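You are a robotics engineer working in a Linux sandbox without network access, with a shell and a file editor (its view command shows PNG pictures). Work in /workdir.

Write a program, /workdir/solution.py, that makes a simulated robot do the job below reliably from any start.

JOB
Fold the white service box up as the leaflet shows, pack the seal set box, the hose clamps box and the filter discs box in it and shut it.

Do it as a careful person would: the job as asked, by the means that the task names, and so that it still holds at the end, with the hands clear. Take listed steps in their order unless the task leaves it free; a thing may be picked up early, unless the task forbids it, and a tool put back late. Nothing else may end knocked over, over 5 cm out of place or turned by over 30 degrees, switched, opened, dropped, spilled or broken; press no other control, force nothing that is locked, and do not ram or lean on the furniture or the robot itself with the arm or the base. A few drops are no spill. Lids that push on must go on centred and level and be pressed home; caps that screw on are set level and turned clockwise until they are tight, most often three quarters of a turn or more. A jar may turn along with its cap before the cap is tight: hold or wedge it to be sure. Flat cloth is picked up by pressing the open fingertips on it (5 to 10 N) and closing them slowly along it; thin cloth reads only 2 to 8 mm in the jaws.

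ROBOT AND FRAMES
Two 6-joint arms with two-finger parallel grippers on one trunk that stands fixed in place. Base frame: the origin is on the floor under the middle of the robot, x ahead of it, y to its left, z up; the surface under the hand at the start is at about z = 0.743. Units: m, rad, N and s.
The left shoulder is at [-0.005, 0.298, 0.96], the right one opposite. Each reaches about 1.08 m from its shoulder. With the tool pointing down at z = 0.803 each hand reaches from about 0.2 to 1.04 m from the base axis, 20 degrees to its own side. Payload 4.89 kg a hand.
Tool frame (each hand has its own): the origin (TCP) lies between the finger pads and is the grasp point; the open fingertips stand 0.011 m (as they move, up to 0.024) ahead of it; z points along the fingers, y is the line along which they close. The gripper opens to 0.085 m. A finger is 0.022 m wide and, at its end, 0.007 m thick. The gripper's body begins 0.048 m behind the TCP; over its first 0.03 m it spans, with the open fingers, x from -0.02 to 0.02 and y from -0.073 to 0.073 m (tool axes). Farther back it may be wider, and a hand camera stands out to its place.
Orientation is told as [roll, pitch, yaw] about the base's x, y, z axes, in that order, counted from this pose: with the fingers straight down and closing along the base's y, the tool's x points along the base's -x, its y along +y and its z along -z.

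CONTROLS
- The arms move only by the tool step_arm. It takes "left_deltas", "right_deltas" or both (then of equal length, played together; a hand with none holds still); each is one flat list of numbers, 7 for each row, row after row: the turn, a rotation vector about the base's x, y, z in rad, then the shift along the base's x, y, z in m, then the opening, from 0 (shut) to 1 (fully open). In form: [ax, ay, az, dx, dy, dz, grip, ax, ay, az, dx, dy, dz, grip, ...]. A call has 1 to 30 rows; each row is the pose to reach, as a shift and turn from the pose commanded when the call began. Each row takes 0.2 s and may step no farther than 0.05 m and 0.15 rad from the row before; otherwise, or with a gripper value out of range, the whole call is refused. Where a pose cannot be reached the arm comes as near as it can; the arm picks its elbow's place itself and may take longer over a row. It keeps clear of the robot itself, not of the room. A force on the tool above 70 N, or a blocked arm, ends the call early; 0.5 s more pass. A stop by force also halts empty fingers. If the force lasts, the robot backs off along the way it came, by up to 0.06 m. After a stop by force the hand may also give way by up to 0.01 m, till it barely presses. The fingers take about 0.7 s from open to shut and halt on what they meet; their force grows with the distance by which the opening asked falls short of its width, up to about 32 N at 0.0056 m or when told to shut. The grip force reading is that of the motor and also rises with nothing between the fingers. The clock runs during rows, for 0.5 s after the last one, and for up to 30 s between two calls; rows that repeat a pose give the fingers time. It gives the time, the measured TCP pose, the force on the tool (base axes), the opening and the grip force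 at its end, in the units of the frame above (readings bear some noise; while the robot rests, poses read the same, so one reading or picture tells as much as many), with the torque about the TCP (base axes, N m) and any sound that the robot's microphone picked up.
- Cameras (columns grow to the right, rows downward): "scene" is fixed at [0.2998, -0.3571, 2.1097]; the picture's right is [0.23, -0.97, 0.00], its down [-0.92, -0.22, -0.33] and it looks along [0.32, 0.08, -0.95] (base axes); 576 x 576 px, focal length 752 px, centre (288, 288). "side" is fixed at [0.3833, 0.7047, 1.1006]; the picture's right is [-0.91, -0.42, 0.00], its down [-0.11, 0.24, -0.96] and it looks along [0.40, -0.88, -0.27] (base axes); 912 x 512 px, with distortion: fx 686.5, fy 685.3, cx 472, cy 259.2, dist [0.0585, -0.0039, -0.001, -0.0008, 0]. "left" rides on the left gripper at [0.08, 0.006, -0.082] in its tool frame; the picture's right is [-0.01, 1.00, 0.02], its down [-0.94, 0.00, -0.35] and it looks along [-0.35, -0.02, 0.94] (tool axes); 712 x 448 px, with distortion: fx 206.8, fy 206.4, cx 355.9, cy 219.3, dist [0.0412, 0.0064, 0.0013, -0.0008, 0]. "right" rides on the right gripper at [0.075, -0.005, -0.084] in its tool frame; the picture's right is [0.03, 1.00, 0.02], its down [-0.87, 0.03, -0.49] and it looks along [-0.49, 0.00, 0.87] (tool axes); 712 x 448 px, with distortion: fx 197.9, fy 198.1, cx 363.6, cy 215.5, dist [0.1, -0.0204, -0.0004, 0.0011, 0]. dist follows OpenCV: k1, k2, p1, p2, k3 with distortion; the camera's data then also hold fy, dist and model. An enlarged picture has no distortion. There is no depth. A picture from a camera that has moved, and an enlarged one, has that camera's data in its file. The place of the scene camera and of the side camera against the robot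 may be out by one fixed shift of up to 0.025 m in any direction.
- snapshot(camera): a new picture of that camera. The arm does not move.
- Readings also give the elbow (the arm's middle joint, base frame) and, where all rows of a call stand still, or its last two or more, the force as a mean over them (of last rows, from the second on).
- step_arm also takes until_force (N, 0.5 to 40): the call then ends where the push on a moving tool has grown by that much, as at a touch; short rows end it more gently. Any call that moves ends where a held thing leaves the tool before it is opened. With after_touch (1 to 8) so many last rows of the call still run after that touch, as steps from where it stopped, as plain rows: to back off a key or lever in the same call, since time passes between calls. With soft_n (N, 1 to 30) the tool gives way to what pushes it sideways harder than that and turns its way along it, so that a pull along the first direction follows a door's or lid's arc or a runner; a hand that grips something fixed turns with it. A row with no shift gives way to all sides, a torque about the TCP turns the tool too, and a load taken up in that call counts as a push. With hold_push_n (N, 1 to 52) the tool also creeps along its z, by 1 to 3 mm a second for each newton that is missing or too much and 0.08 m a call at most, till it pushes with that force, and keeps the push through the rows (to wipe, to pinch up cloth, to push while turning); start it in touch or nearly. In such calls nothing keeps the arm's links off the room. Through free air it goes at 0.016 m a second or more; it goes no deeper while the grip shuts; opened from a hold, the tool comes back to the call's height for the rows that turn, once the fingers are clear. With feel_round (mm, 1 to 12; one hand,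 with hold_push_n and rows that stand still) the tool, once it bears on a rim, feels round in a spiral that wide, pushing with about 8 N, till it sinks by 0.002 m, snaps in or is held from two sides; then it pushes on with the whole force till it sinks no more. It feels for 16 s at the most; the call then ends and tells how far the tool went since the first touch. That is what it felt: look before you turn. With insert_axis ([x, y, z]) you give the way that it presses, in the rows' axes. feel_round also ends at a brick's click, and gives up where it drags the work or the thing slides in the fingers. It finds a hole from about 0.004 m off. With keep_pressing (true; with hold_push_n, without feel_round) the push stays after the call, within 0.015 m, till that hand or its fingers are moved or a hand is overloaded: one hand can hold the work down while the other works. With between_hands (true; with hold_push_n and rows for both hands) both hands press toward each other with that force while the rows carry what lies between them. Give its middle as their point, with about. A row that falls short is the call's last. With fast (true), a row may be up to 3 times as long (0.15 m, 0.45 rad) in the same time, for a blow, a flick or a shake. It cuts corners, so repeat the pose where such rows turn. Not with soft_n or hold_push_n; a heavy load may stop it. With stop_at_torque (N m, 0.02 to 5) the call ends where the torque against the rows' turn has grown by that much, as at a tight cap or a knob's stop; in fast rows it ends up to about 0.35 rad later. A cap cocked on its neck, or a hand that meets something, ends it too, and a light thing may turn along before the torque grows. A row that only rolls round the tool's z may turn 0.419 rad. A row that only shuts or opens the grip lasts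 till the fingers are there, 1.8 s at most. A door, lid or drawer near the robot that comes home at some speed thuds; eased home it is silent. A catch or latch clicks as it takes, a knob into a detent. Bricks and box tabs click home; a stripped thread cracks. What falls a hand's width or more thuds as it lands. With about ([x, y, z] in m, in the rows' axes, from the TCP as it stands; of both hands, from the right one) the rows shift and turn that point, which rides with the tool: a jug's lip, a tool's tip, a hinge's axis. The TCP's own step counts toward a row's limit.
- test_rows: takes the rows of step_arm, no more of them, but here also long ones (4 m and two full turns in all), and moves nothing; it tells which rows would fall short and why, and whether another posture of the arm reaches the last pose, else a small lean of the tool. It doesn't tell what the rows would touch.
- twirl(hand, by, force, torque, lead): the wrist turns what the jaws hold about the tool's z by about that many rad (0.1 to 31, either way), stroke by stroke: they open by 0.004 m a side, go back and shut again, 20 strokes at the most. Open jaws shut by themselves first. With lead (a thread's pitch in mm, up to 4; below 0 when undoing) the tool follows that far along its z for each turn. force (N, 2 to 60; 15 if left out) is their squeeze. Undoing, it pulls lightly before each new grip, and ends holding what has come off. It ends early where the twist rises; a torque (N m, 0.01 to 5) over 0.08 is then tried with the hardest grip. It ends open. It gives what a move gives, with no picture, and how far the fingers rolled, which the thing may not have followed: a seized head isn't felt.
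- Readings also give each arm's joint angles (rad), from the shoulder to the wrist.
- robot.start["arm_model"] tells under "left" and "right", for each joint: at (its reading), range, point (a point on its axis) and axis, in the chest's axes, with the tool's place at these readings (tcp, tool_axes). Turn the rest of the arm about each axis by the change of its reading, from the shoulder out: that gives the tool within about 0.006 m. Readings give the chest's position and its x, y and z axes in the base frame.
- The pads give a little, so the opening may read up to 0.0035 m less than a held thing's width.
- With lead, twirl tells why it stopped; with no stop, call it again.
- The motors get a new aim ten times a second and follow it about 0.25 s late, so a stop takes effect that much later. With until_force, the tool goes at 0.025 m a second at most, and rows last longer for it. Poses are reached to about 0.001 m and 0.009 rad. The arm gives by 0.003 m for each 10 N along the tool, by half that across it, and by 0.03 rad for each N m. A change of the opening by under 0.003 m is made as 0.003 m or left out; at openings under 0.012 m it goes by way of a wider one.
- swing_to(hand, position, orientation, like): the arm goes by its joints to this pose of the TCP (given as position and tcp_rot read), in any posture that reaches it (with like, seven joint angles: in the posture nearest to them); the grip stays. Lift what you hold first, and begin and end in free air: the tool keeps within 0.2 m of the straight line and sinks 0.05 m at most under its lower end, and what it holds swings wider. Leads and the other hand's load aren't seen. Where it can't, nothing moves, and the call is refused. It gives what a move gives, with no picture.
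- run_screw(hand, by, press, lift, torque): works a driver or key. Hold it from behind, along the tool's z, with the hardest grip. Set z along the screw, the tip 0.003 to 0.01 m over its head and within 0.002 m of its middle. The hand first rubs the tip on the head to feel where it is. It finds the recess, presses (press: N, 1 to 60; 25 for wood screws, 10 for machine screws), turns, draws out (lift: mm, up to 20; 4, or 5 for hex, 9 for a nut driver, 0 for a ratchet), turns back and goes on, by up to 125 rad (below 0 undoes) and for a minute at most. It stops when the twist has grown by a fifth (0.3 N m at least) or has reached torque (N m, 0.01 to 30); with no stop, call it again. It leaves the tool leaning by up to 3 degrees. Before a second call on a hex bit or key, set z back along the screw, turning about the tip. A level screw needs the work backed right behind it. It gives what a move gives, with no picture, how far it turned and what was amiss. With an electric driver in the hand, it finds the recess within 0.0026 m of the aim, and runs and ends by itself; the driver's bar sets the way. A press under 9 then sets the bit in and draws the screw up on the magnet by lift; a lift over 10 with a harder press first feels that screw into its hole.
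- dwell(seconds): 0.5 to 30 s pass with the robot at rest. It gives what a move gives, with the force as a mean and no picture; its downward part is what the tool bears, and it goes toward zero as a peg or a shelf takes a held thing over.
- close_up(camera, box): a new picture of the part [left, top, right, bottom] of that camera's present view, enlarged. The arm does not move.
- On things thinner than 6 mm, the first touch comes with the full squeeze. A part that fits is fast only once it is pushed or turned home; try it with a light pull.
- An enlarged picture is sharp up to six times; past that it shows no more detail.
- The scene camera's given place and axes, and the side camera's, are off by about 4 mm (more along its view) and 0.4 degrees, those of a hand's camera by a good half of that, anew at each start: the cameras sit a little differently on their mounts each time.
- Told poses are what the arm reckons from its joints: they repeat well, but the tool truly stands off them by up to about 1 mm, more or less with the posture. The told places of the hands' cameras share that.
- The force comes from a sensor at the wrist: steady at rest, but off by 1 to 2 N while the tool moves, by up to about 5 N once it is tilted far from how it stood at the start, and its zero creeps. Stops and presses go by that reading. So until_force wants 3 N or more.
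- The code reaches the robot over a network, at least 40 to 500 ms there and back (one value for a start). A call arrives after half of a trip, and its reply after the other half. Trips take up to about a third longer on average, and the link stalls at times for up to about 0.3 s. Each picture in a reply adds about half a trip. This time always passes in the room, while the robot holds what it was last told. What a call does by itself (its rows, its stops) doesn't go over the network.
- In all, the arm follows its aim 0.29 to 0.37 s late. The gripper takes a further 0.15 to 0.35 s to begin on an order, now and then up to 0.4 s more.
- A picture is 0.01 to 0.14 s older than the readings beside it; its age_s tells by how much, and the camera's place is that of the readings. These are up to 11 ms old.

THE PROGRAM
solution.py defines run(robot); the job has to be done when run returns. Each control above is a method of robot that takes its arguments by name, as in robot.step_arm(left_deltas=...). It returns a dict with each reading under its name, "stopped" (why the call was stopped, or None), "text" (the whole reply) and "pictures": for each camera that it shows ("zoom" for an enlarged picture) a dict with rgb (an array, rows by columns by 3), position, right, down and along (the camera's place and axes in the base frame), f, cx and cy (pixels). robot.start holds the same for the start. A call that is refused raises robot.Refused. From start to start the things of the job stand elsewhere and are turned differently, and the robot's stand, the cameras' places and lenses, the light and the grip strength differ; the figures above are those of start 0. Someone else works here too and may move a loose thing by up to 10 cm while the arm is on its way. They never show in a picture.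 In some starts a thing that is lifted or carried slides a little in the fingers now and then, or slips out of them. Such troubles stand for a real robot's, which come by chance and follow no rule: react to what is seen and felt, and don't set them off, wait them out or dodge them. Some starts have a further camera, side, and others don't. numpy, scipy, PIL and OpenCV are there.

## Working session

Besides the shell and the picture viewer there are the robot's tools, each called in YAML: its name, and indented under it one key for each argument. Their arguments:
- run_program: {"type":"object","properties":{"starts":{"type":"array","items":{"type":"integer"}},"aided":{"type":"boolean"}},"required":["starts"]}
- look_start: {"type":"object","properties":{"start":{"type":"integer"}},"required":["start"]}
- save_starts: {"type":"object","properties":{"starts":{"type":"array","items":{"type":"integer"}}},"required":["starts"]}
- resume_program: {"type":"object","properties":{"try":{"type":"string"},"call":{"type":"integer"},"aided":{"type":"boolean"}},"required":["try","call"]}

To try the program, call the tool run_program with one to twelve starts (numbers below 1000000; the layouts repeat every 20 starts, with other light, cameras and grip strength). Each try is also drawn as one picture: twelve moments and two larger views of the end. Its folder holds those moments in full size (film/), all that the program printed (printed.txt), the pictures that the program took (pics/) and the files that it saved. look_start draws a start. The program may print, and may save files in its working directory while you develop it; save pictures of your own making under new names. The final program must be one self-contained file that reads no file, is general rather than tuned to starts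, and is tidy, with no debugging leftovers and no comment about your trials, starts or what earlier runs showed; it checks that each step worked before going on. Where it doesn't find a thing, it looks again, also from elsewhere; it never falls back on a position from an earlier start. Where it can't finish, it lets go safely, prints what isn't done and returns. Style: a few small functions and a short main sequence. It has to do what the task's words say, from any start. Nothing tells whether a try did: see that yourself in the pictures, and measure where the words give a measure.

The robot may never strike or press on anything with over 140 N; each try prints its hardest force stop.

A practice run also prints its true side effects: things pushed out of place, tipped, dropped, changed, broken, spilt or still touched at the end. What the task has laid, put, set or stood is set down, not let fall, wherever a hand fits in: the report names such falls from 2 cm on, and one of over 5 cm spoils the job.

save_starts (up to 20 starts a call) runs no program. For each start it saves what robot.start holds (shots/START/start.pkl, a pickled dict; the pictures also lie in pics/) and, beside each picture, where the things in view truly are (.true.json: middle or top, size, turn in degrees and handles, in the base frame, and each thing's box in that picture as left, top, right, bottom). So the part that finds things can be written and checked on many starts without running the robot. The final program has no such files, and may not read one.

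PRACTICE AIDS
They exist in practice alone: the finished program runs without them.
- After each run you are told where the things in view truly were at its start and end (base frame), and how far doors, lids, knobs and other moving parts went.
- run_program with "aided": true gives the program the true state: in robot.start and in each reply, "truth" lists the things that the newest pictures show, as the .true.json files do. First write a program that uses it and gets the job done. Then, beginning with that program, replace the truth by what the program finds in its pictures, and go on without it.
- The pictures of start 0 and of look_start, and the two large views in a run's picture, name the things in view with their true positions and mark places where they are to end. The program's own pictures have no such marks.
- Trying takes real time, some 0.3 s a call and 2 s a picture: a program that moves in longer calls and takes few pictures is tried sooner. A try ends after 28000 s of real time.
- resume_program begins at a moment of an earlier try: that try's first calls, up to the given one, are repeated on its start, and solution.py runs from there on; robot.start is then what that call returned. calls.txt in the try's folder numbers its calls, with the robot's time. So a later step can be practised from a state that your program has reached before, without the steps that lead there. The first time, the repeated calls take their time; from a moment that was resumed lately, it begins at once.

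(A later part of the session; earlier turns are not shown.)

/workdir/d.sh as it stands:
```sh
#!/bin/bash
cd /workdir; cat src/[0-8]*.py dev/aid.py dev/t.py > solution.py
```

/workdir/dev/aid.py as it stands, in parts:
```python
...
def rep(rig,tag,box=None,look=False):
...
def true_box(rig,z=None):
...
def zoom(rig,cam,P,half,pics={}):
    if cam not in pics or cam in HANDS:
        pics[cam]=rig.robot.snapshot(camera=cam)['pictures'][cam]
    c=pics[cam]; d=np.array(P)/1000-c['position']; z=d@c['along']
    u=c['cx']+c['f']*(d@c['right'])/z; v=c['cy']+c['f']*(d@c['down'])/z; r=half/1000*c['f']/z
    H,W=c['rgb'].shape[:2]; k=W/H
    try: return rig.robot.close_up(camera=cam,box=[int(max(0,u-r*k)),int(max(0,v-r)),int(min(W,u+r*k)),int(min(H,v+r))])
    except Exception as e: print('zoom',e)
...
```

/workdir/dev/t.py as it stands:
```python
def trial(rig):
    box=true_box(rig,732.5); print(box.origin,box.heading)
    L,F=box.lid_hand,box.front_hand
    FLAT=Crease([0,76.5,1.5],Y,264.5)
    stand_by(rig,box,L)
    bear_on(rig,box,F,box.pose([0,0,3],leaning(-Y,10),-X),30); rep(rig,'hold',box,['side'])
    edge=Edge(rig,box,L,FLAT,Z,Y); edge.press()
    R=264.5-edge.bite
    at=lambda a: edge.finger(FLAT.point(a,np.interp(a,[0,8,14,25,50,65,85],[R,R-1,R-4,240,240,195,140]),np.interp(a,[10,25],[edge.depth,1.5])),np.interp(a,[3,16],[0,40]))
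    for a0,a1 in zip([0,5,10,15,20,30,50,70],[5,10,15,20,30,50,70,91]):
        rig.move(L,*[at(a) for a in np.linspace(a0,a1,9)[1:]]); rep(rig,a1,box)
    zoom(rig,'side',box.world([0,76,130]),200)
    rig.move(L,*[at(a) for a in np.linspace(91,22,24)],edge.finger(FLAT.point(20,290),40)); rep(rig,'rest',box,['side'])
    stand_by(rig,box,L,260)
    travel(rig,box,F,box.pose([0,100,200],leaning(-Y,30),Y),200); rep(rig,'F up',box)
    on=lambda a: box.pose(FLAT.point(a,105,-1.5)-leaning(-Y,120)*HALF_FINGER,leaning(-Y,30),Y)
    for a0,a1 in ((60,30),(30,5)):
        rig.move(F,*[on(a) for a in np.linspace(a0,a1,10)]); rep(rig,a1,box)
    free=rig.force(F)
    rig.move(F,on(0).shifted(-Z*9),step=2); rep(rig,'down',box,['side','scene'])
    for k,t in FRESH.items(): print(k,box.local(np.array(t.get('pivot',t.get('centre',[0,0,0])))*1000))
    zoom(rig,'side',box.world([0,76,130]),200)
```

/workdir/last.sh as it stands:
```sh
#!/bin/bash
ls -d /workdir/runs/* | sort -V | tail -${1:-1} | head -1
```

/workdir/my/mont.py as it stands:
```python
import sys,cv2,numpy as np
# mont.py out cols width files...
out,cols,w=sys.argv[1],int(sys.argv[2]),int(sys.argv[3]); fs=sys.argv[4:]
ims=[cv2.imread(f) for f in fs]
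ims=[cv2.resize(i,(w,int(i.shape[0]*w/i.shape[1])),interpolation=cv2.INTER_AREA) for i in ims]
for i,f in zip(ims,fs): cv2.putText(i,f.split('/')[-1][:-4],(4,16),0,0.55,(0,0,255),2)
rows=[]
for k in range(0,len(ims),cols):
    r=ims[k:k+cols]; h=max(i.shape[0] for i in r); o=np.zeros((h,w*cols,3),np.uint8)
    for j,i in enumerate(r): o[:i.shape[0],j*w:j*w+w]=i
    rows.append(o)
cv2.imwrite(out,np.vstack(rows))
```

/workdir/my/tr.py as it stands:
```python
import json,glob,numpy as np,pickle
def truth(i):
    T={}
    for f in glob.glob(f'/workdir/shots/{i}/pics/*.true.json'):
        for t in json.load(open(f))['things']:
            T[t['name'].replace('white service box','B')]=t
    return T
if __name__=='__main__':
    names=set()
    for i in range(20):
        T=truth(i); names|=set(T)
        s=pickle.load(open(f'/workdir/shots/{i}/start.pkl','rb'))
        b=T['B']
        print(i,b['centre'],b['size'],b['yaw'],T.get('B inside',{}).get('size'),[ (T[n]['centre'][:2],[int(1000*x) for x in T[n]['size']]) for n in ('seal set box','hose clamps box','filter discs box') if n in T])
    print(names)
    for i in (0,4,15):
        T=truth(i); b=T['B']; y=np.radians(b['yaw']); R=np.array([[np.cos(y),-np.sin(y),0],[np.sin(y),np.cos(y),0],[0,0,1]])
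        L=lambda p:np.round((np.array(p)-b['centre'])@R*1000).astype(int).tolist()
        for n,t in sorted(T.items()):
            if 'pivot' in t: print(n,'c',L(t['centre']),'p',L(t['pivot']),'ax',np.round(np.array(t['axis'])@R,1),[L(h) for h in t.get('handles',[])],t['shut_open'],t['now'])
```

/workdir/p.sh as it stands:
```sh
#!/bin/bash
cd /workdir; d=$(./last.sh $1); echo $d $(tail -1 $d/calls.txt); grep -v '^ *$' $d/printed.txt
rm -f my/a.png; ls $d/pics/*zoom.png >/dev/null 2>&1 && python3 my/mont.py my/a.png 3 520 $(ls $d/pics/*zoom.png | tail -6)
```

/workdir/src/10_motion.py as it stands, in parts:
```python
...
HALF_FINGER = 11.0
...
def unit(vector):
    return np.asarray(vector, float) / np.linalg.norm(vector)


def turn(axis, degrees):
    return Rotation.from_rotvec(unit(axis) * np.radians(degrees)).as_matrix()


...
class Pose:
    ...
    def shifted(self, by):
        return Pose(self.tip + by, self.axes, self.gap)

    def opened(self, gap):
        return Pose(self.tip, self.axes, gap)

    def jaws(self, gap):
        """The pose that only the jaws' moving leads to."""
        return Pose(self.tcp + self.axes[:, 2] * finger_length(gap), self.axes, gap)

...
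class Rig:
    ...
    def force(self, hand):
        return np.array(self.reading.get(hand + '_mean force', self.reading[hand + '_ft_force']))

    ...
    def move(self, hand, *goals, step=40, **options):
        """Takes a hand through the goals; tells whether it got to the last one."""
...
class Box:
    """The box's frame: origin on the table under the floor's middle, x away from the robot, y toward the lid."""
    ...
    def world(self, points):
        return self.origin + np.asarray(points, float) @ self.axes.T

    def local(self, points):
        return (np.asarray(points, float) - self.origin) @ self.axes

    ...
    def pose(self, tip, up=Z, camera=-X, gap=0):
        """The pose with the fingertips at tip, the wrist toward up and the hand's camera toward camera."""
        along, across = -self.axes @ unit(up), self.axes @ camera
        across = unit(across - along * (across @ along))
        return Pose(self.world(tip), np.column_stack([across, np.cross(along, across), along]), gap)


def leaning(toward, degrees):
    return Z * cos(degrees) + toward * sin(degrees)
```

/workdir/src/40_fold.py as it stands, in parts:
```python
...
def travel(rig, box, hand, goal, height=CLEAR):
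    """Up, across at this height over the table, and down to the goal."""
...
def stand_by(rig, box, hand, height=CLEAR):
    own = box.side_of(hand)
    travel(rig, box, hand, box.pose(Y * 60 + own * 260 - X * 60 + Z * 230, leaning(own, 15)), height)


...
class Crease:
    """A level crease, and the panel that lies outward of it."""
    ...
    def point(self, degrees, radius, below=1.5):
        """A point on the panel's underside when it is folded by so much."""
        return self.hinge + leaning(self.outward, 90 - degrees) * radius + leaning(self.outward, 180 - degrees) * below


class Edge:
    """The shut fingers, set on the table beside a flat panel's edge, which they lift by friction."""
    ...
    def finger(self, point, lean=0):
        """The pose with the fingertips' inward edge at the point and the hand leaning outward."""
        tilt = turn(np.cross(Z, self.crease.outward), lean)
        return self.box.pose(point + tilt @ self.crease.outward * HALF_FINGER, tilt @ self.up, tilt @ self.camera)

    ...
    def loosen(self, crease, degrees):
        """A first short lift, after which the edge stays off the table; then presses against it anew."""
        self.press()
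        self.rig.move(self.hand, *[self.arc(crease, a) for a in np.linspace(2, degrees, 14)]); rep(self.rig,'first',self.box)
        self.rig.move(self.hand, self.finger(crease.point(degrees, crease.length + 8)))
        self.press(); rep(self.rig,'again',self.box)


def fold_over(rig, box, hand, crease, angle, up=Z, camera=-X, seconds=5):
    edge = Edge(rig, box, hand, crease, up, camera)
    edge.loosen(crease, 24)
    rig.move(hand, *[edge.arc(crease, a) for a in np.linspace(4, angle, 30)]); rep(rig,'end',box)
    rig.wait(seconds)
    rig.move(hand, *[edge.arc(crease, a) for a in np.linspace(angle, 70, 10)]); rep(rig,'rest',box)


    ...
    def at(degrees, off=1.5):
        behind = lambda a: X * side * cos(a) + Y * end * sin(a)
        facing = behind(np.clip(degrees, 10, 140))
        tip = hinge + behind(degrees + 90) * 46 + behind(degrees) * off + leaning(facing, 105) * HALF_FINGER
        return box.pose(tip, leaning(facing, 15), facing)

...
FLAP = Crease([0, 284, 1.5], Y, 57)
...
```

```bash
cd /workdir && ./p.sh
```

```text
/workdir/runs/040_start6 162 467.4 s close_up
[658.9 -42.8 732.5] 6.7459751746294065
resync [-1.1  0.1 -8.6]
[8] hold t=408 FL [-0.7 -0.2 -0.2] FR [-3.5 -1.5 27.8] sL=89 sR=89 efR=90 ebL=94 ebR=93 fw=90 wt=90 iw=89 B=([0.659, -0.043, 0.734], 7.0, 0)
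   push -1.9 1.5 [-1.   5.1  3.2]
   push -1.9 2.6 [-1.3  8.1  3.4]
[13] 5 t=420 FL [-1.2  8.2 -0.4] FR [-3.2 -2.  27.8] bw=1 lid=4
[14] 10 t=422 FL [-1.8 10.8  1.1] FR [-3.3 -2.3 27.8] bw=2 lid=9 flap=5
[15] 15 t=425 FL [-0.6 11.6  2.3] FR [-2.7 -2.4 27.5] bw=0 lid=15 flap=16
[16] 20 t=428 FL [-1.   1.  -0.4] FR [-3.  -2.2 28. ] lid=0 flap=10
[17] 30 t=431 FL [-1.   1.7 -1.5] FR [-3.1 -2.  27.4] 
[18] 50 t=433 FL [-1.2  1.  -1. ] FR [-2.8 -2.  27.9] B=([0.66, -0.043, 0.734], 7.0, 0)
[19] 70 t=436 FL [-1.4  1.2 -1.2] FR [-2.7 -1.7 27.8] 
[20] 91 t=439 FL [-0.8  0.6 -0.9] FR [-2.6 -1.6 27.4] 
[24] rest t=446 FL [-1.1  0.4 -0.7] FR [-2.5 -2.4 27.9] 
[26] F up t=456 FL [-0.7  0.5  0.2] FR [ 1.  -0.2  0.3] 
[27] 30 t=460 FL [-0.3  0.3  0.2] FR [ 1.3 -0.1  1.2] 
[28] 5 t=463 FL [-0.4  0.3  0. ] FR [ 0.9 -1.   0.6] 
[31] down t=466 FL [-0.6  0.3  0.2] FR [-3.7 -1.8 14.6] 
B [ 1.  -0.3  1.5]
seal set box [  60.  -293.3    8.5]
B inside [-649.3  119.9 -732.5]
hose clamps box [  17.9 -419.2    8.5]
filter discs box [ -47.3 -306.8    9.5]
B lid [  0.7 141.7   1.5]
B back wall [ 1.  76.2  1.5]
B left lid wing [-86.5 213.4   1.5]
B right lid wing [ 87.7 213.    1.5]
B left back ear [-91.   73.   34.5]
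B right back ear [92.3 73.4 34.5]
B lid flap [  0.5 284.7   1.5]
B left side [-90.6  -0.6   1.5]
B right side [92.7 -0.1  1.5]
B inner wall [  0.8 -70.8  66.5]
B wall top [  1.  -76.9  66.5]
```

View /workdir/my/a.png

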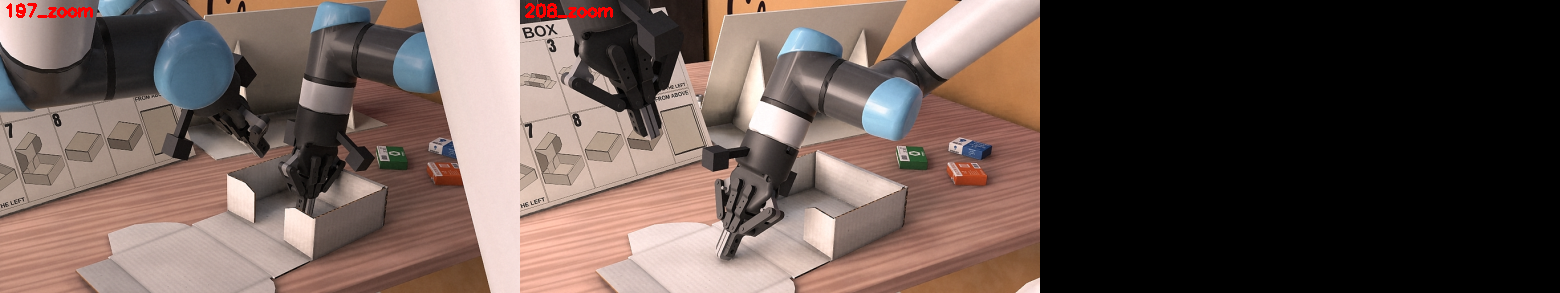

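```bash
cd /workdir && python3 - <<'E'
s=open('dev/t.py').read()
i=s.index("    at=lambda a:"); j=s.index("    stand_by(rig,box,L,260)")
s=s[:i]+'''    at=lambda a: edge.finger(FLAT.point(a,np.interp(a,[0,30,50,60,80],[R,R-2,R-3,R-7,240]),edge.depth),np.interp(a,[70,95],[0,20]))
    for a0,a1 in zip([0,15,30,40,50,60,70,80],[15,30,40,50,60,70,80,97]):
        rig.move(L,*[at(a) for a in np.linspace(a0,a1,11)[1:]]); rep(rig,a1,box)
    zoom(rig,'side',box.world([0,76,130]),200)
    rig.move(L,*[edge.finger(FLAT.point(a,240),np.interp(a,[50,97],[35,20])) for a in np.linspace(97,25,24)],edge.finger(FLAT.point(22,290),35)); rep(rig,'rest',box,['side'])
'''+s[j:]
s=s.replace("    for k,t in FRESH.items(): print","    for k,t in [(k,t) for k,t in FRESH.items() if 'lid' in k]: print")
open('dev/t.py','w').write(s)
E
./d.sh
```

```text
(no output)
```

resume_program:
  try: "036_start6"
  call: 130
  aided: true

```text
start 6: the program ran to its end; ended at 469 s after 32 calls; force stops 0; side effects: kit pack lid is still touched; picture: runs/041_start6/film.png
truly, at the start (base frame, m): white service box middle [0.66, -0.043, 0.734], turned 7.0 degrees; seal set box middle [0.753, -0.327, 0.741], turned 141.0 degrees; white service box inside top [0.66, -0.042, 0.735], turned 7.0 degrees; hose clamps box middle [0.726, -0.457, 0.741], turned -166.0 degrees; filter discs box middle [0.648, -0.353, 0.742], turned -34.0 degrees; white service box back wall middle [0.646, 0.065, 0.734], turned to -0.0 degrees (shut 90.0, open 0.0); white service box lid middle [0.633, 0.168, 0.734], turned to 0.0 degrees (shut 90.0, open 0.0); white service box left back ear middle [0.524, 0.043, 0.734], turned to 0.0 degrees (shut 90.0, open 0.0); white service box right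 back ear middle [0.77, 0.074, 0.734], turned to 0.0 degrees (shut 90.0, open 0.0); white service box left lid wing middle [0.522, 0.158, 0.734], turned to 0.0 degrees (shut 90.0, open 0.0); white service box right lid wing middle [0.743, 0.186, 0.734], turned to 0.0 degrees (shut 90.0, open 0.0); white service box left side middle [0.537, -0.059, 0.734], turned to 0.0 degrees (shut 90.0, open 0.0); white service box lid flap middle [0.62, 0.267, 0.734], turned to -0.0 degrees (shut 90.0, open 0.0); white service box right side middle [0.783, -0.028, 0.734], turned to -0.0 degrees (shut 90.0, open 0.0); white service box front wall middle [0.674, -0.152, 0.734], turned to -0.0 degrees (shut 90.0, open 0.0); white service box left front ear middle [0.55, -0.161, 0.734], turned to -0.0 degrees (shut 90.0, open 0.0)
truly, at the end (base frame, m): white service box middle [0.66, -0.043, 0.734], turned 7.0 degrees; seal set box middle [0.753, -0.327, 0.741], turned 141.0 degrees; white service box inside top [0.659, -0.041, 0.736], turned 7.0 degrees; hose clamps box middle [0.726, -0.457, 0.741], turned -166.0 degrees; filter discs box middle [0.648, -0.353, 0.742], turned -34.0 degrees; white service box lid middle [0.634, 0.169, 0.734], turned to 1.0 degrees (shut 90.0, open 0.0); white service box back wall middle [0.647, 0.066, 0.734], turned to -1.5 degrees (shut 90.0, open 0.0); white service box left lid wing middle [0.523, 0.159, 0.734], turned to 0.0 degrees (shut 90.0, open 0.0); white service box right lid wing middle [0.744, 0.186, 0.734], turned to 0.0 degrees (shut 90.0, open 0.0); white service box left back ear middle [0.589, 0.02, 0.768], turned to 94.2 degrees (shut 90.0, open 0.0); white service box right back ear middle [0.713, 0.036, 0.768], turned to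 93.1 degrees (shut 90.0, open 0.0); white service box lid flap middle [0.622, 0.268, 0.734], turned to 0.2 degrees (shut 90.0, open 0.0); white service box left side middle [0.568, -0.054, 0.767], turned to 89.3 degrees (shut 90.0, open 0.0); white service box right side middle [0.751, -0.032, 0.767], turned to 89.2 degrees (shut 90.0, open 0.0); white service box inner wall middle [0.668, -0.112, 0.767], turned to 89.4 degrees (shut 90.0, open 0.0); white service box wall top middle [0.668, -0.116, 0.799], turned to 90.0 degrees (shut 90.0, open 0.0)
truly, parts that move: white service box back wall turns from 90 (shut) to 0 (open) degrees: -0 at the start, -1.5 to 12.5 on the way, -1.5 at the end; white service box lid turns from 90 (shut) to 0 (open) degrees: 0 at the start, 0 to 21.2 on the way, 1 at the end; white service box left back ear turns from 90 (shut) to 0 (open) degrees: 0 at the start, 0 to 94.2 on the way, 94.2 at the end; white service box right back ear turns from 90 (shut) to 0 (open) degrees: 0 at the start, 0 to 93.2 on the way, 93.1 at the end; white service box left lid wing turns from 90 (shut) to 0 (open) degrees: 0 at the start, 0 to 0 on the way, 0 at the end; white service box right lid wing turns from 90 (shut) to 0 (open) degrees: 0 at the start, 0 to 0 on the way, 0 at the end; white service box left side turns from 90 (shut) to 0 (open) degrees: 0 at the start, 0 to 89.3 on the way, 89.3 at the end; white service box lid flap turns from 90 (shut) to 0 (open) degrees: -0 at the start, -0 to 5.5 on the way, 0.2 at the end
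```

```bash
cd /workdir && ./p.sh
```

```text
/workdir/runs/041_start6 162 468.7 s close_up
[658.9 -42.8 732.5] 6.7459751746294065
resync [-1.1  0.1 -8.6]
[8] hold t=408 FL [-0.7 -0.2 -0.2] FR [-3.5 -1.5 27.8] sL=89 sR=89 efR=90 ebL=94 ebR=93 fw=90 wt=90 iw=89 B=([0.659, -0.043, 0.734], 7.0, 0)
   push -1.9 1.5 [-1.   5.1  3.2]
   push -1.9 2.6 [-1.3  8.1  3.4]
[13] 15 t=420 FL [-0.5  8.   1.2] FR [-3.2 -1.9 28. ] bw=4 lid=12 flap=5
[14] 30 t=423 FL [-0.4  4.4  1.7] FR [-3.2 -1.7 27.7] bw=12 lid=21 flap=6
[15] 40 t=427 FL [-0.9  0.3 -0.3] FR [-2.7 -1.8 27.6] bw=0 lid=4 flap=0
[16] 50 t=430 FL [-1.2  0.3  0.5] FR [-2.9 -1.7 28. ] 
[17] 60 t=433 FL [-1.2 -0.5 -0.1] FR [-3.  -1.4 27.8] 
[18] 70 t=436 FL [-1.2  0.3 -0.5] FR [-2.9 -1.5 27.6] 
[19] 80 t=438 FL [-0.2  0.2 -0.2] FR [-2.7 -1.6 27.9] 
[20] 97 t=441 FL [-0.9  0.2 -0.8] FR [-2.6 -1.2 27.5] B=([0.66, -0.043, 0.734], 7.0, 0)
[24] rest t=448 FL [-0.8  0.7 -0.9] FR [-2.9 -2.1 27.5] 
[26] F up t=458 FL [-0.7  0.5  0.4] FR [ 1.  -0.8 -0.6] 
[27] 30 t=462 FL [-0.5  0.5 -0.1] FR [ 0.3 -0.8 -0.4] 
[28] 5 t=464 FL [-0.4  0.2  0. ] FR [ 1.3 -0.9  0.1] 
[31] down t=468 FL [-0.5  0.5  0.1] FR [-2.2 -0.5 14.7] bw=-2 lid=1
B lid [  0.7 141.7   1.5]
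B left lid wing [-86.5 213.4   1.5]
B right lid wing [ 87.8 213.9   1.5]
B lid flap [  0.5 284.7   1.5]
```

View /workdir/my/a.png

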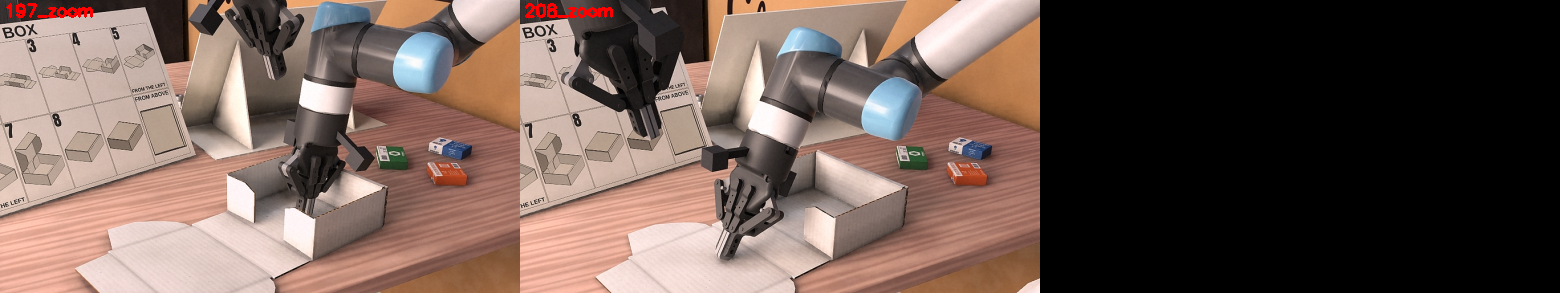

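```bash
cd /workdir && python3 - <<'E'
s=open('dev/t.py').read()
i=s.index("    edge=Edge("); j=s.index("    zoom(rig,'side',box.world([0,76,130]),200)")
s=s[:i]+'''    edge=Edge(rig,box,L,FLAT,Z,Y); edge.loosen(FLAT,28)
    R=264.5-edge.bite
    def at(a):
        lean=np.interp(a,[5,22,60,97],[0,40,40,20])
        return edge.finger(FLAT.point(a,np.interp(a,[4,14,30],[R,R-3,250]))-leaning(Y,lean)*12,lean)
    for a0,a1 in zip([4,10,15,20,30,60],[10,15,20,30,60,97]):
        rig.move(L,*[at(a) for a in np.linspace(a0,a1,11)[1:]]); rep(rig,a1,box)
'''+s[j:]
open('dev/t.py','w').write(s)
E
./d.sh
```

```text
(no output)
```

resume_program:
  try: "036_start6"
  call: 130
  aided: true

```text
start 6: the program ran to its end; ended at 478 s after 34 calls; force stops 0; side effects: kit pack lid is still touched; picture: runs/042_start6/film.png
truly, at the start (base frame, m): white service box middle [0.66, -0.043, 0.734], turned 7.0 degrees; seal set box middle [0.753, -0.327, 0.741], turned 141.0 degrees; white service box inside top [0.66, -0.042, 0.735], turned 7.0 degrees; hose clamps box middle [0.726, -0.457, 0.741], turned -166.0 degrees; filter discs box middle [0.648, -0.353, 0.742], turned -34.0 degrees; white service box back wall middle [0.646, 0.065, 0.734], turned to -0.0 degrees (shut 90.0, open 0.0); white service box lid middle [0.633, 0.168, 0.734], turned to 0.0 degrees (shut 90.0, open 0.0); white service box left back ear middle [0.524, 0.043, 0.734], turned to 0.0 degrees (shut 90.0, open 0.0); white service box right back ear middle [0.77, 0.074, 0.734], turned to 0.0 degrees (shut 90.0, open 0.0); white service box left lid wing middle [0.522, 0.158, 0.734], turned to 0.0 degrees (shut 90.0, open 0.0); white service box right lid wing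 middle [0.743, 0.186, 0.734], turned to 0.0 degrees (shut 90.0, open 0.0); white service box left side middle [0.537, -0.059, 0.734], turned to 0.0 degrees (shut 90.0, open 0.0); white service box lid flap middle [0.62, 0.267, 0.734], turned to -0.0 degrees (shut 90.0, open 0.0); white service box right side middle [0.783, -0.028, 0.734], turned to -0.0 degrees (shut 90.0, open 0.0); white service box front wall middle [0.674, -0.152, 0.734], turned to -0.0 degrees (shut 90.0, open 0.0); white service box left front ear middle [0.55, -0.161, 0.734], turned to -0.0 degrees (shut 90.0, open 0.0)
truly, at the end (base frame, m): white service box middle [0.658, -0.032, 0.774], turned 7.0 degrees; seal set box middle [0.753, -0.327, 0.741], turned 141.0 degrees; white service box inside top [0.658, -0.03, 0.774], turned 7.0 degrees; hose clamps box middle [0.726, -0.457, 0.741], turned -166.0 degrees; filter discs box middle [0.648, -0.353, 0.742], turned -34.0 degrees; white service box lid middle [0.634, 0.17, 0.734], turned to 2.3 degrees (shut 90.0, open 0.0); white service box back wall middle [0.647, 0.066, 0.735], turned to 27.3 degrees (shut 90.0, open 0.0); white service box left back ear middle [0.587, 0.038, 0.767], turned to 93.5 degrees (shut 90.0, open 0.0); white service box right back ear middle [0.711, 0.053, 0.767], turned to 92.5 degrees (shut 90.0, open 0.0); white service box left lid wing middle [0.523, 0.16, 0.734], turned to 0.0 degrees (shut 90.0, open 0.0); white service box right lid wing middle [0.745, 0.186, 0.734], turned to 0.0 degrees (shut 90.0, open 0.0); white service box lid flap middle [0.623, 0.268, 0.734], turned to 1.3 degrees (shut 90.0, open 0.0); white service box left side middle [0.565, -0.027, 0.802], turned to 89.3 degrees (shut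 90.0, open 0.0); white service box right side middle [0.748, -0.005, 0.802], turned to 89.2 degrees (shut 90.0, open 0.0); white service box inner wall middle [0.664, -0.076, 0.837], turned to 89.4 degrees (shut 90.0, open 0.0); white service box wall top middle [0.662, -0.064, 0.867], turned to 90.0 degrees (shut 90.0, open 0.0)
truly, parts that move: white service box back wall turns from 90 (shut) to 0 (open) degrees: -0 at the start, -0.2 to 83.9 on the way, 27.3 at the end; white service box lid turns from 90 (shut) to 0 (open) degrees: 0 at the start, 0 to 21.3 on the way, 2.3 at the end; white service box left back ear turns from 90 (shut) to 0 (open) degrees: 0 at the start, 0 to 94.2 on the way, 93.5 at the end; white service box right back ear turns from 90 (shut) to 0 (open) degrees: 0 at the start, 0 to 93.2 on the way, 92.5 at the end; white service box left lid wing turns from 90 (shut) to 0 (open) degrees: 0 at the start, 0 to 0 on the way, 0 at the end; white service box right lid wing turns from 90 (shut) to 0 (open) degrees: 0 at the start, 0 to 0 on the way, 0 at the end; white service box left side turns from 90 (shut) to 0 (open) degrees: 0 at the start, 0 to 89.3 on the way, 89.3 at the end; white service box lid flap turns from 90 (shut) to 0 (open) degrees: -0 at the start, -0 to 10.6 on the way, 1.3 at the end
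```

```bash
cd /workdir && ./p.sh
```

```text
/workdir/runs/042_start6 164 477.4 s close_up
[658.9 -42.8 732.5] 6.7459751746294065
resync [-1.1  0.1 -8.6]
[8] hold t=408 FL [-0.7 -0.2 -0.2] FR [-3.5 -1.5 27.8] sL=89 sR=89 efR=90 ebL=94 ebR=93 fw=90 wt=90 iw=89 B=([0.659, -0.043, 0.734], 7.0, 0)
   push -1.9 1.5 [-1.   5.1  3.2]
   push -1.9 2.6 [-1.3  8.1  3.4]
[13] first t=421 FL [-0.1  4.2  0.7] FR [-3.2 -1.6 27.5] bw=12 lid=19 flap=6
   push -1.9 2.6 [-0.2  8.3  3.3]
[16] again t=431 FL [-1.3  9.   4.3] FR [-2.8 -1.7 27.5] bw=0 lid=3 flap=0
[17] 10 t=434 FL [-1.  11.6  1.5] FR [-2.8 -1.9 27.6] lid=12 flap=3
[18] 15 t=437 FL [-1.7 10.4  2.7] FR [-2.6 -2.6 28.1] lid=17 flap=11
[19] 20 t=440 FL [-0.8  2.3 -0.4] FR [-2.9 -2.1 27.3] bw=8 lid=15 flap=5 B=([0.66, -0.043, 0.734], 7.0, 0)
[20] 30 t=444 FL [-0.7  1.9 -0.7] FR [-2.6 -2.1 27.7] bw=15 lid=20
[21] 60 t=447 FL [-0.6  1.5 -1.2] FR [-2.6 -1.6 27.3] bw=44 lid=21 flap=4
[22] 97 t=450 FL [-0.5  1.1 -0.6] FR [-2.3 -1.4 27.7] bw=84 lid=19 flap=3
[26] rest t=457 FL [-1.   1.3 -0.6] FR [-2.2 -1.9 27.2] bw=31 lid=8 flap=1
[28] F up t=467 FL [-0.9  0.2 -0.7] FR [ 1.3 -0.3  0.2] lid=7
[29] 30 t=470 FL [-1.   0.4 -0.4] FR [ 0.2 -0.1  0.4] bw=27
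[30] 5 t=473 FL [-1.2  0.2 -0.6] FR [0.7 0.5 0.9] lid=6 B=([0.659, -0.034, 0.769], 7.0, 27)
[33] down t=476 FL [-0.8  0.4 -0.5] FR [-3.3 -1.9 15. ] ebR=92 lid=2 B=([0.658, -0.032, 0.774], 7.0, 30)
B lid [  0.7 141.7   1.5]
B left lid wing [-86.5 213.4   1.5]
B right lid wing [ 87.8 213.9   1.5]
B lid flap [  0.5 284.7   1.5]
```

View /workdir/my/a.png

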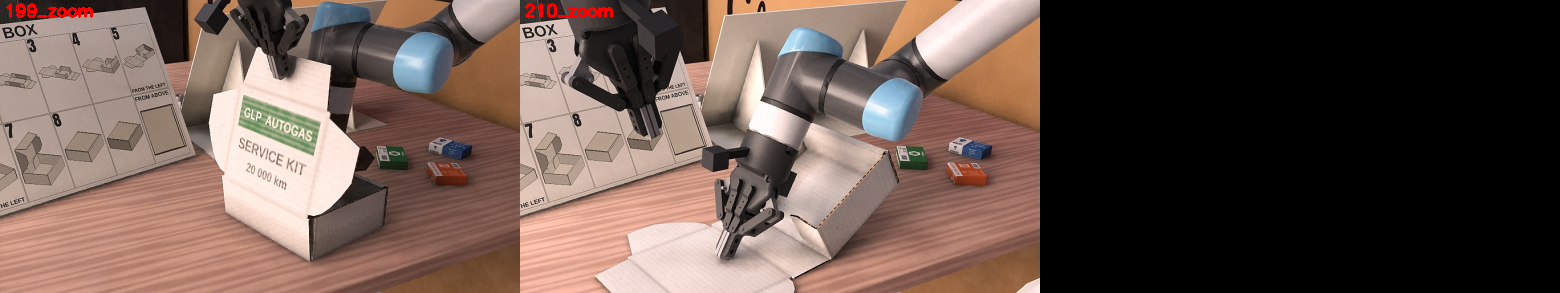

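```bash
cd /workdir && cp dev/t.py keep/t_042.py
cat > dev/t.py <<'E'
def trial(rig):
    box=Box([659.6,-42.7,732.5],6.8)
    L,F=box.lid_hand,box.front_hand
    FLAT=Crease([0,76.5,1.5],Y,264.5)
    on=lambda a: box.pose(FLAT.point(a,105,-1.5)-leaning(-Y,120)*HALF_FINGER,leaning(-Y,30),Y)
    rig.told[F]=on(0).shifted(-Z*9)
    rig.move(F,on(0).shifted(-Z*16),step=2); rep(rig,'down',box,['side'])
    for side in (1,-1):
        fold_over(rig,box,L,Crease([side*87.5,230,1.5],X*side,55.5),161,leaning(Y,25))
    fold_over(rig,box,L,FLAP,108,Z,Y)
    zoom(rig,'side',box.world([0,76,130]),200)
    travel(rig,box,L,box.pose([-60,420,260],leaning(Y,15)),150)
    rig.move(F,*[on(a) for a in np.linspace(0,50,20)],box.pose([0,100,200],leaning(-Y,30),Y)); rep(rig,'free',box,['side'])
    zoom(rig,'side',box.world([0,76,130]),200)
    stand_by(rig,box,F,200)
    b=true_box(rig); print(b.origin,b.heading)
E
./d.sh
```

```text
(no output)
```

resume_program:
  try: "042_start6"
  call: 163
  aided: true

```text
start 6: the program ran to its end; ended at 594 s after 42 calls; force stops 0; side effects: none; picture: runs/043_start6/film.png
truly, at the start (base frame, m): white service box middle [0.66, -0.043, 0.734], turned 7.0 degrees; seal set box middle [0.753, -0.327, 0.741], turned 141.0 degrees; white service box inside top [0.66, -0.042, 0.735], turned 7.0 degrees; hose clamps box middle [0.726, -0.457, 0.741], turned -166.0 degrees; filter discs box middle [0.648, -0.353, 0.742], turned -34.0 degrees; white service box back wall middle [0.646, 0.065, 0.734], turned to -0.0 degrees (shut 90.0, open 0.0); white service box lid middle [0.633, 0.168, 0.734], turned to 0.0 degrees (shut 90.0, open 0.0); white service box left back ear middle [0.524, 0.043, 0.734],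 turned to 0.0 degrees (shut 90.0, open 0.0); white service box right back ear middle [0.77, 0.074, 0.734], turned to 0.0 degrees (shut 90.0, open 0.0); white service box left lid wing middle [0.522, 0.158, 0.734], turned to 0.0 degrees (shut 90.0, open 0.0); white service box right lid wing middle [0.743, 0.186, 0.734], turned to 0.0 degrees (shut 90.0, open 0.0); white service box left side middle [0.537, -0.059, 0.734], turned to 0.0 degrees (shut 90.0, open 0.0); white service box lid flap middle [0.62, 0.267, 0.734], turned to -0.0 degrees (shut 90.0, open 0.0); white service box right side middle [0.783, -0.028, 0.734], turned to -0.0 degrees (shut 90.0, open 0.0); white service box front wall middle [0.674, -0.152, 0.734], turned to -0.0 degrees (shut 90.0, open 0.0); white service box left front ear middle [0.55, -0.161, 0.734], turned to -0.0 degrees (shut 90.0, open 0.0)
truly, at the end (base frame, m): white service box middle [0.66, -0.034, 0.768], turned 7.0 degrees; seal set box middle [0.753, -0.327, 0.741], turned 141.0 degrees; white service box inside top [0.659, -0.032, 0.768], turned 7.0 degrees; hose clamps box middle [0.726, -0.457, 0.741], turned -166.0 degrees; filter discs box middle [0.648, -0.353, 0.742], turned -34.0 degrees; white service box wall top middle [0.664, -0.07, 0.859], turned to 90.0 degrees (shut 90.0, open 0.0); white service box front wall middle [0.666, -0.088, 0.831], turned to 89.6 degrees (shut 90.0, open 0.0); white service box inner wall middle [0.665, -0.081, 0.828], turned to 89.4 degrees (shut 90.0, open 0.0); white service box right front ear middle [0.728, -0.077, 0.83], turned to 89.6 degrees (shut 90.0, open 0.0); white service box lid flap middle [0.626, 0.251, 0.769], turned to 62.3 degrees (shut 90.0, open 0.0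); white service box left side middle [0.567, -0.03, 0.797], turned to 89.3 degrees (shut 90.0, open 0.0); white service box left lid wing middle [0.551, 0.161, 0.763], turned to 94.5 degrees (shut 90.0, open 0.0); white service box right side middle [0.749, -0.009, 0.797], turned to 89.2 degrees (shut 90.0, open 0.0); white service box lid middle [0.635, 0.17, 0.739], turned to 4.1 degrees (shut 90.0, open 0.0); white service box right lid wing middle [0.72, 0.181, 0.763], turned to 94.6 degrees (shut 90.0, open 0.0); white service box left back ear middle [0.588, 0.037, 0.765], turned to 93.5 degrees (shut 90.0, open 0.0)
truly, parts that move: white service box back wall turns from 90 (shut) to 0 (open) degrees: -0 at the start, -0.2 to 83.9 on the way, 26.5 at the end; white service box lid turns from 90 (shut) to 0 (open) degrees: 0 at the start, 0 to 21.3 on the way, 4.1 at the end; white service box left back ear turns from 90 (shut) to 0 (open) degrees: 0 at the start, 0 to 94.2 on the way, 93.5 at the end; white service box right back ear turns from 90 (shut) to 0 (open) degrees: 0 at the start, 0 to 93.2 on the way, 92.5 at the end; white service box left lid wing turns from 90 (shut) to 0 (open) degrees: 0 at the start, 0 to 160.5 on the way, 94.5 at the end; white service box right lid wing turns from 90 (shut) to 0 (open) degrees: 0 at the start, 0 to 160.5 on the way, 94.6 at the end; white service box left side turns from 90 (shut) to 0 (open) degrees: 0 at the start, 0 to 89.3 on the way, 89.3 at the end; white service box lid flap turns from 90 (shut) to 0 (open) degrees: -0 at the start, -0 to 108.5 on the way, 62.3 at the end
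```

```bash
cd /workdir && ./p.sh
```

```text
/workdir/runs/043_start6 205 594.2 s snapshot
[2] down t=479 FL [-1.1  0.2 -0.6] FR [-7.6 -3.3 29.1] sL=89 sR=89 ebL=94 ebR=92 wt=90 iw=89 bw=27 lid=2 flap=1 B=([0.658, -0.032, 0.774], 7.0, 30)
   push -1.1 1.5 [4.3 0.3 4.5]
   push -1.1 2.9 [ 8.8 -1.3  3.7]
[7] first t=491 FL [11.5  1.2  0.5] FR [-8.1 -3.6 29.5] wR=21
   push -1.1 2.9 [ 8.8 -1.5  4.1]
[9] again t=495 FL [ 8.1 -0.3  3.5] FR [-7.5 -3.2 29.3] wR=4 B=([0.659, -0.032, 0.774], 7.0, 30)
[10] end t=502 FL [0.6 0.1 1.8] FR [-7.3 -3.2 28.9] wR=160
[12] rest t=510 FL [-0.5  0.3 -1.1] FR [-7.2 -3.1 29.3] wR=95
   push -4.0 1.5 [-6.2  2.7  0.4]
   push -4.0 2.3 [-8.1  2.8 -0.1]
[18] first t=524 FL [-9.   1.3 -1.2] FR [-5.5 -2.6 28.2] wL=21
   push -4.0 2.3 [-6.1  0.4  0.2]
   push -4.0 3.1 [-8.4 -1.7  0.4]
[21] again t=529 FL [-9.7 -1.4  0.3] FR [-5.4 -2.6 28. ] wL=5
[22] end t=536 FL [-3.2  0.6  0.8] FR [-5.2 -2.4 28.2] wL=160
[24] rest t=545 FL [-0.9  0.6 -0.5] FR [-5.  -2.3 28.2] wL=94
   push -1.3 1.5 [0.2 6.5 1.5]
   push -1.3 2.2 [1.1 8.6 1.3]
[29] first t=558 FL [-0.3 10.3  1.3] FR [-5.1 -2.7 28.1] flap=24
   push -1.3 2.2 [0.3 8.4 1.5]
[31] again t=562 FL [-0.8  8.6  1.8] FR [-4.8 -2.4 28.1] flap=6
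[32] end t=569 FL [-2.1  2.2  1.1] FR [-4.8 -2.3 27.9] flap=108
[34] rest t=578 FL [-1.   0.3 -0.1] FR [-4.4 -2.5 28.2] flap=75 B=([0.659, -0.032, 0.774], 7.0, 29)
[39] free t=589 FL [-1.8  0.5 -1. ] FR [ 0.4  0.3 -0.2] efR=90 fw=90 bw=26 B=([0.66, -0.034, 0.768], 7.0, 26)
[659.4 -32.  775. ] 6.940920449757441
```

View /workdir/my/a.png

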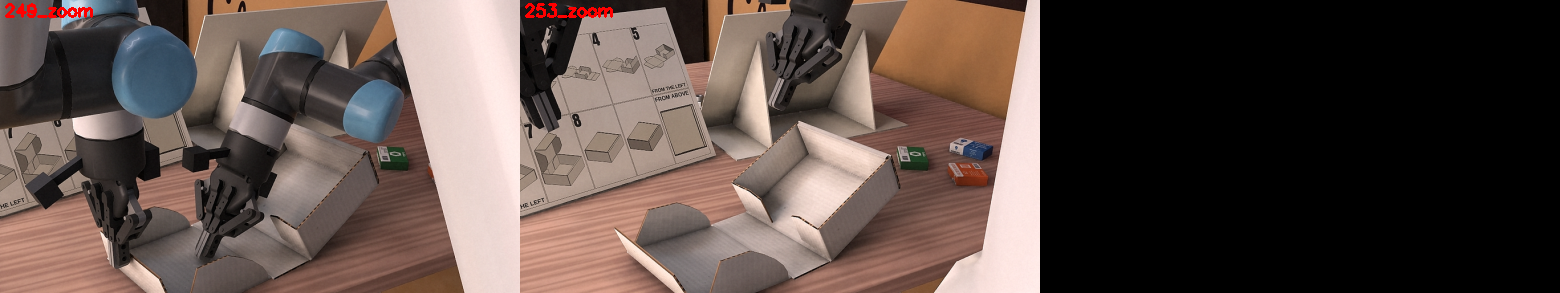

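```bash
cd /workdir && cp dev/t.py keep/t_043.py && python3 - <<'E'
import sys; sys.path.insert(0,'my')
from tr import truth
T=truth(6)
for k in T:
    if not k.startswith('B ') or 'inside' in k: print(k,T[k])
E
cat > dev/t.py <<'E'
def true_carton(rig,name):
    t=TRUTH[name]; return np.array(t['centre'])*1000,t['yaw'],np.array(t['size'])*1000
def show(rig,box,tag):
    rep(rig,tag,box,['scene'])
    print('    ',[(box.local(true_carton(rig,n)[0]).round(1).tolist(),round(true_carton(rig,n)[1]-box.heading)) for n in ('seal set box','hose clamps box','filter discs box')])
def trial(rig):
    box=Box([660.3,-42.7,732.5],6.9)
    L,F=box.lid_hand,box.front_hand
    FLOOR=Crease([0,76.5,1.5],-Y,153)
    on=lambda a: box.pose(FLOOR.point(a,45,-3),leaning(Y,10),Y)
    travel(rig,box,F,on(60),220)
    rig.move(F,*[on(a) for a in np.linspace(60,0,20)]); show(rig,box,'pressed')
    rig.move(F,on(0).shifted(Z*150))
    box=true_box(rig,732.5); print(box.origin,box.heading)
    for name,spot,camera,push in (('seal set box',[-24,5],-Y,[-26,0]),('hose clamps box',[28,3],-X,[0,31]),('filter discs box',[24,-25],-Y,None)):
        c,yaw,size=true_carton(rig,name); print(name,size)
        long=turn(Z,yaw)@(X if size[0]>size[1] else Y)@box.axes; long*=np.sign(long@(-X-Y)); w=min(size[:2])
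        g=box.pose(box.local(c)*[1,1,0]+Z*4,Z,long,w)
        travel(rig,box,F,g.opened(w+16))
        for d in (5,2,-1,-4):
            rig.move(F,g.jaws(w+d)); print(d,rig.reading[F+'_width'],rig.reading[F+'_gripper_force'],rig.force(F))
        put=box.pose([*spot,8],Z,camera,w)
        travel(rig,box,F,put.jaws(w-4).shifted(Z*15),110); show(rig,box,'over')
        rig.move(F,put.jaws(w-4),step=4); rep(rig,'set',box)
        rig.move(F,put.jaws(w+5)); rep(rig,'open',box)
        rig.move(F,put.jaws(w+5).shifted(Z*25),put.jaws(w+5).shifted(Z*90),step=15); show(rig,box,'left')
        if push:
            d=unit([*push,0]); back=np.array([*spot,7])-d*(w/2+13)
            rig.move(F,rig.told[F].opened(0))
            travel(rig,box,F,box.pose(back-d*8,Z,camera),90)
            rig.move(F,box.pose(back+[*push,0],Z,camera),step=3); rep(rig,'push',box)
            rig.move(F,box.pose(back+[*push,0]-d*5,Z,camera),box.pose(back+[*push,90]-d*5,Z,camera),step=15); show(rig,box,'pushed')
    stand_by(rig,box,F); zoom(rig,'scene',box.world([0,0,30]),120)
E
./d.sh
```

```text
B {'name': 'white service box', 'centre': [0.66, -0.043, 0.734], 'size': [0.183, 0.153, 0.003], 'yaw': 7.0, 'tilt': 0, 'foot_top_z': [0.732, 0.735], 'box': [181, 108, 330, 255]}
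seal set box {'name': 'seal set box', 'centre': [0.753, -0.327, 0.741], 'size': [0.074, 0.049, 0.018], 'yaw': 141.0, 'tilt': 0, 'foot_top_z': [0.732, 0.75], 'box': [36, 227, 101, 286]}
B inside {'name': 'white service box inside', 'top': [0.66, -0.042, 0.735], 'size': [0.156, 0.116], 'yaw': 7.0}
hose clamps box {'name': 'hose clamps box', 'centre': [0.726, -0.457, 0.741], 'size': [0.068, 0.044, 0.018], 'yaw': -166.0, 'tilt': 0, 'foot_top_z': [0.732, 0.751], 'box': [-56, 214, 4, 269]}
filter discs box {'name': 'filter discs box', 'centre': [0.648, -0.353, 0.742], 'size': [0.058, 0.053, 0.019], 'yaw': -34.0, 'tilt': 0, 'foot_top_z': [0.732, 0.751], 'box': [-18, 153, 46, 215]}
```

resume_program:
  try: "043_start6"
  call: 205
  aided: true

```text
start 6: the program ran to its end; ended at 647 s after 23 calls; force stops 0; side effects: none; picture: runs/044_start6/film.png
truly, at the start (base frame, m): white service box middle [0.66, -0.043, 0.734], turned 7.0 degrees; seal set box middle [0.753, -0.327, 0.741], turned 141.0 degrees; white service box inside top [0.66, -0.042, 0.735], turned 7.0 degrees; hose clamps box middle [0.726, -0.457, 0.741], turned -166.0 degrees; filter discs box middle [0.648, -0.353, 0.742], turned -34.0 degrees; white service box back wall middle [0.646, 0.065, 0.734], turned to -0.0 degrees (shut 90.0, open 0.0); white service box lid middle [0.633, 0.168, 0.734], turned to 0.0 degrees (shut 90.0, open 0.0); white service box left back ear middle [0.524, 0.043, 0.734], turned to 0.0 degrees (shut 90.0, open 0.0); white service box right back ear middle [0.77, 0.074, 0.734], turned to 0.0 degrees (shut 90.0, open 0.0); white service box left lid wing middle [0.522, 0.158, 0.734], turned to 0.0 degrees (shut 90.0, open 0.0);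 white service box right lid wing middle [0.743, 0.186, 0.734], turned to 0.0 degrees (shut 90.0, open 0.0); white service box left side middle [0.537, -0.059, 0.734], turned to 0.0 degrees (shut 90.0, open 0.0); white service box lid flap middle [0.62, 0.267, 0.734], turned to -0.0 degrees (shut 90.0, open 0.0); white service box right side middle [0.783, -0.028, 0.734], turned to -0.0 degrees (shut 90.0, open 0.0); white service box front wall middle [0.674, -0.152, 0.734], turned to -0.0 degrees (shut 90.0, open 0.0); white service box left front ear middle [0.55, -0.161, 0.734], turned to -0.0 degrees (shut 90.0, open 0.0)
truly, at the end (base frame, m): white service box middle [0.661, -0.043, 0.734], turned 7.0 degrees; seal set box middle [0.61, -0.044, 0.744], turned 98.0 degrees; white service box inside top [0.66, -0.041, 0.735], turned 7.0 degrees; hose clamps box middle [0.726, -0.457, 0.741], turned -166.0 degrees; filter discs box middle [0.648, -0.353, 0.742], turned -34.0 degrees; white service box lid flap middle [0.631, 0.206, 0.871], turned to 62.3 degrees (shut 90.0, open 0.0); white service box wall top middle [0.669, -0.116, 0.799], turned to 90.0 degrees (shut 90.0, open 0.0); white service box front wall middle [0.67, -0.119, 0.766], turned to 89.6 degrees (shut 90.0, open 0.0); white service box inner wall middle [0.669, -0.112, 0.767], turned to 89.4 degrees (shut 90.0, open 0.0); white service box left lid wing middle [0.555, 0.129, 0.826], turned to 94.4 degrees (shut 90.0, open 0.0); white service box lid middle [0.638, 0.15, 0.804], turned to 5.5 degrees (shut 90.0, open 0.0); leaflet middle [1.014, -0.267, 0.865], turned 86.0 degrees; white service box right lid wing middle [0.724, 0.149, 0.826], turned to 94.5 degrees (shut 90.0, open 0.0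); white service box right side middle [0.752, -0.032, 0.766], turned to 89.2 degrees (shut 90.0, open 0.0); white service box left side middle [0.569, -0.053, 0.766], turned to 89.3 degrees (shut 90.0, open 0.0); white service box back wall middle [0.648, 0.062, 0.749], turned to 28.1 degrees (shut 90.0, open 0.0)
truly, parts that move: white service box back wall turns from 90 (shut) to 0 (open) degrees: -0 at the start, -0 to 28.1 on the way, 28.1 at the end; white service box lid turns from 90 (shut) to 0 (open) degrees: 0 at the start, 0 to 5.5 on the way, 5.5 at the end; white service box left back ear turns from 90 (shut) to 0 (open) degrees: 0 at the start, 0 to 93.5 on the way, 93.5 at the end; white service box right back ear turns from 90 (shut) to 0 (open) degrees: 0 at the start, 0 to 92.5 on the way, 92.5 at the end; white service box left lid wing turns from 90 (shut) to 0 (open) degrees: 0 at the start, 0 to 160.5 on the way, 94.4 at the end; white service box right lid wing turns from 90 (shut) to 0 (open) degrees: 0 at the start, 0 to 160.5 on the way, 94.5 at the end; white service box left side turns from 90 (shut) to 0 (open) degrees: 0 at the start, 0 to 89.3 on the way, 89.3 at the end; white service box lid flap turns from 90 (shut) to 0 (open) degrees: -0 at the start, -0 to 108.5 on the way, 62.3 at the end
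```

```bash
cd /workdir && ./p.sh
```

```text
/workdir/runs/044_start6 228 646.8 s step_arm
[3] pressed t=604 FL [-0.9 -0.6 -0.7] FR [-0.1 -0.6  0.7] sL=89 sR=89 ebL=94 ebR=92 fw=90 wt=90 iw=89 bw=28 lid=6 wL=94 wR=94 B=([0.661, -0.043, 0.734], 7.0, 0)
     [([57.9, -293.4, 8.5], 134), ([15.5, -419.2, 8.5], -173), ([-49.5, -306.6, 9.5], -41)]
[660.8 -42.8 732.5] 6.673925119385435
seal set box [74. 49. 18.]
5 0.0536 0.1 [-0.1 -0.4  0.5]
2 0.0507 0.1 [-0.1 -0.5  0.5]
-1 0.0492 5.5 [-0.1 -0.5  0.7]
-4 0.0485 20.5 [-0.1 -0.5  0.9]
[13] over t=627 FL [-0.3  0.4 -1.1] FR [ 0.7 -0.4  0.8] 
     [([-24.3, 5.7, 27.5], 90), ([16.6, -419.0, 8.5], -173), ([-48.8, -306.6, 9.5], -41)]
[14] set t=629 FL [-0.4  0.4 -0.9] FR [ 0.4 -0.4  0.5] 
[15] open t=631 FL [-0.4  0.4 -0.8] FR [ 0.4 -0.4  0.6] 
[17] left t=633 FL [-0.5  0.5 -0.8] FR [ 0.5 -0.5  0.3] 
     [([-24.3, 5.7, 11.5], 90), ([16.6, -419.0, 8.5], -173), ([-48.8, -306.6, 9.5], -41)]
[20] push t=641 FL [-1.2  0.3 -0.6] FR [ 1.3 -0.8 -0.3] 
[22] pushed t=643 FL [-1.3  0.1 -0.8] FR [-0.2 -0.9  0. ] flap=62
     [([-50.6, 4.7, 11.5], 91), ([16.6, -419.0, 8.5], -173), ([-48.8, -306.6, 9.5], -41)]
hose clamps box [68. 44. 18.]
   ! 23 the right forearm leant on something, up to 50 N
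   ! 23 stopped in row 13 (right hand): the arm was blocked (forearm on something outside); the commanded pose is now the measured one
Traceback (most recent call last):
  File "solution.py", line 669, in run
    try: trial(Rig(Spy(robot)))
         ~~~~~^^^^^^^^^^^^^^^^^
  File "solution.py", line 691, in trial
    travel(rig,box,F,g.opened(w+16))
    ~~~~~~^^^^^^^^^^^^^^^^^^^^^^^^^^
  File "solution.py", line 379, in travel
    arrived = rig.move(hand, *way)
  File "solution.py", line 97, in move
    self.reading = self.robot.step_arm(**{hand + '_deltas': self.rows(hand, part)}, **options)
                   ~~~~~~~~~~~~~~~~~~~^^^^^^^^^^^^^^^^^^^^^^^^^^^^^^^^^^^^^^^^^^^^^^^^^^^^^^^^
  File "solution.py", line 626, in g
    if 'leant' in r['text'] and r.get('stopped'): raise RuntimeError('leant')
                                                  ^^^^^^^^^^^^^^^^^^^^^^^^^^^
RuntimeError: leant
```

View /workdir/my/a.png

```text
The path /workdir/my/a.png does not exist. Please provide a valid path.
```

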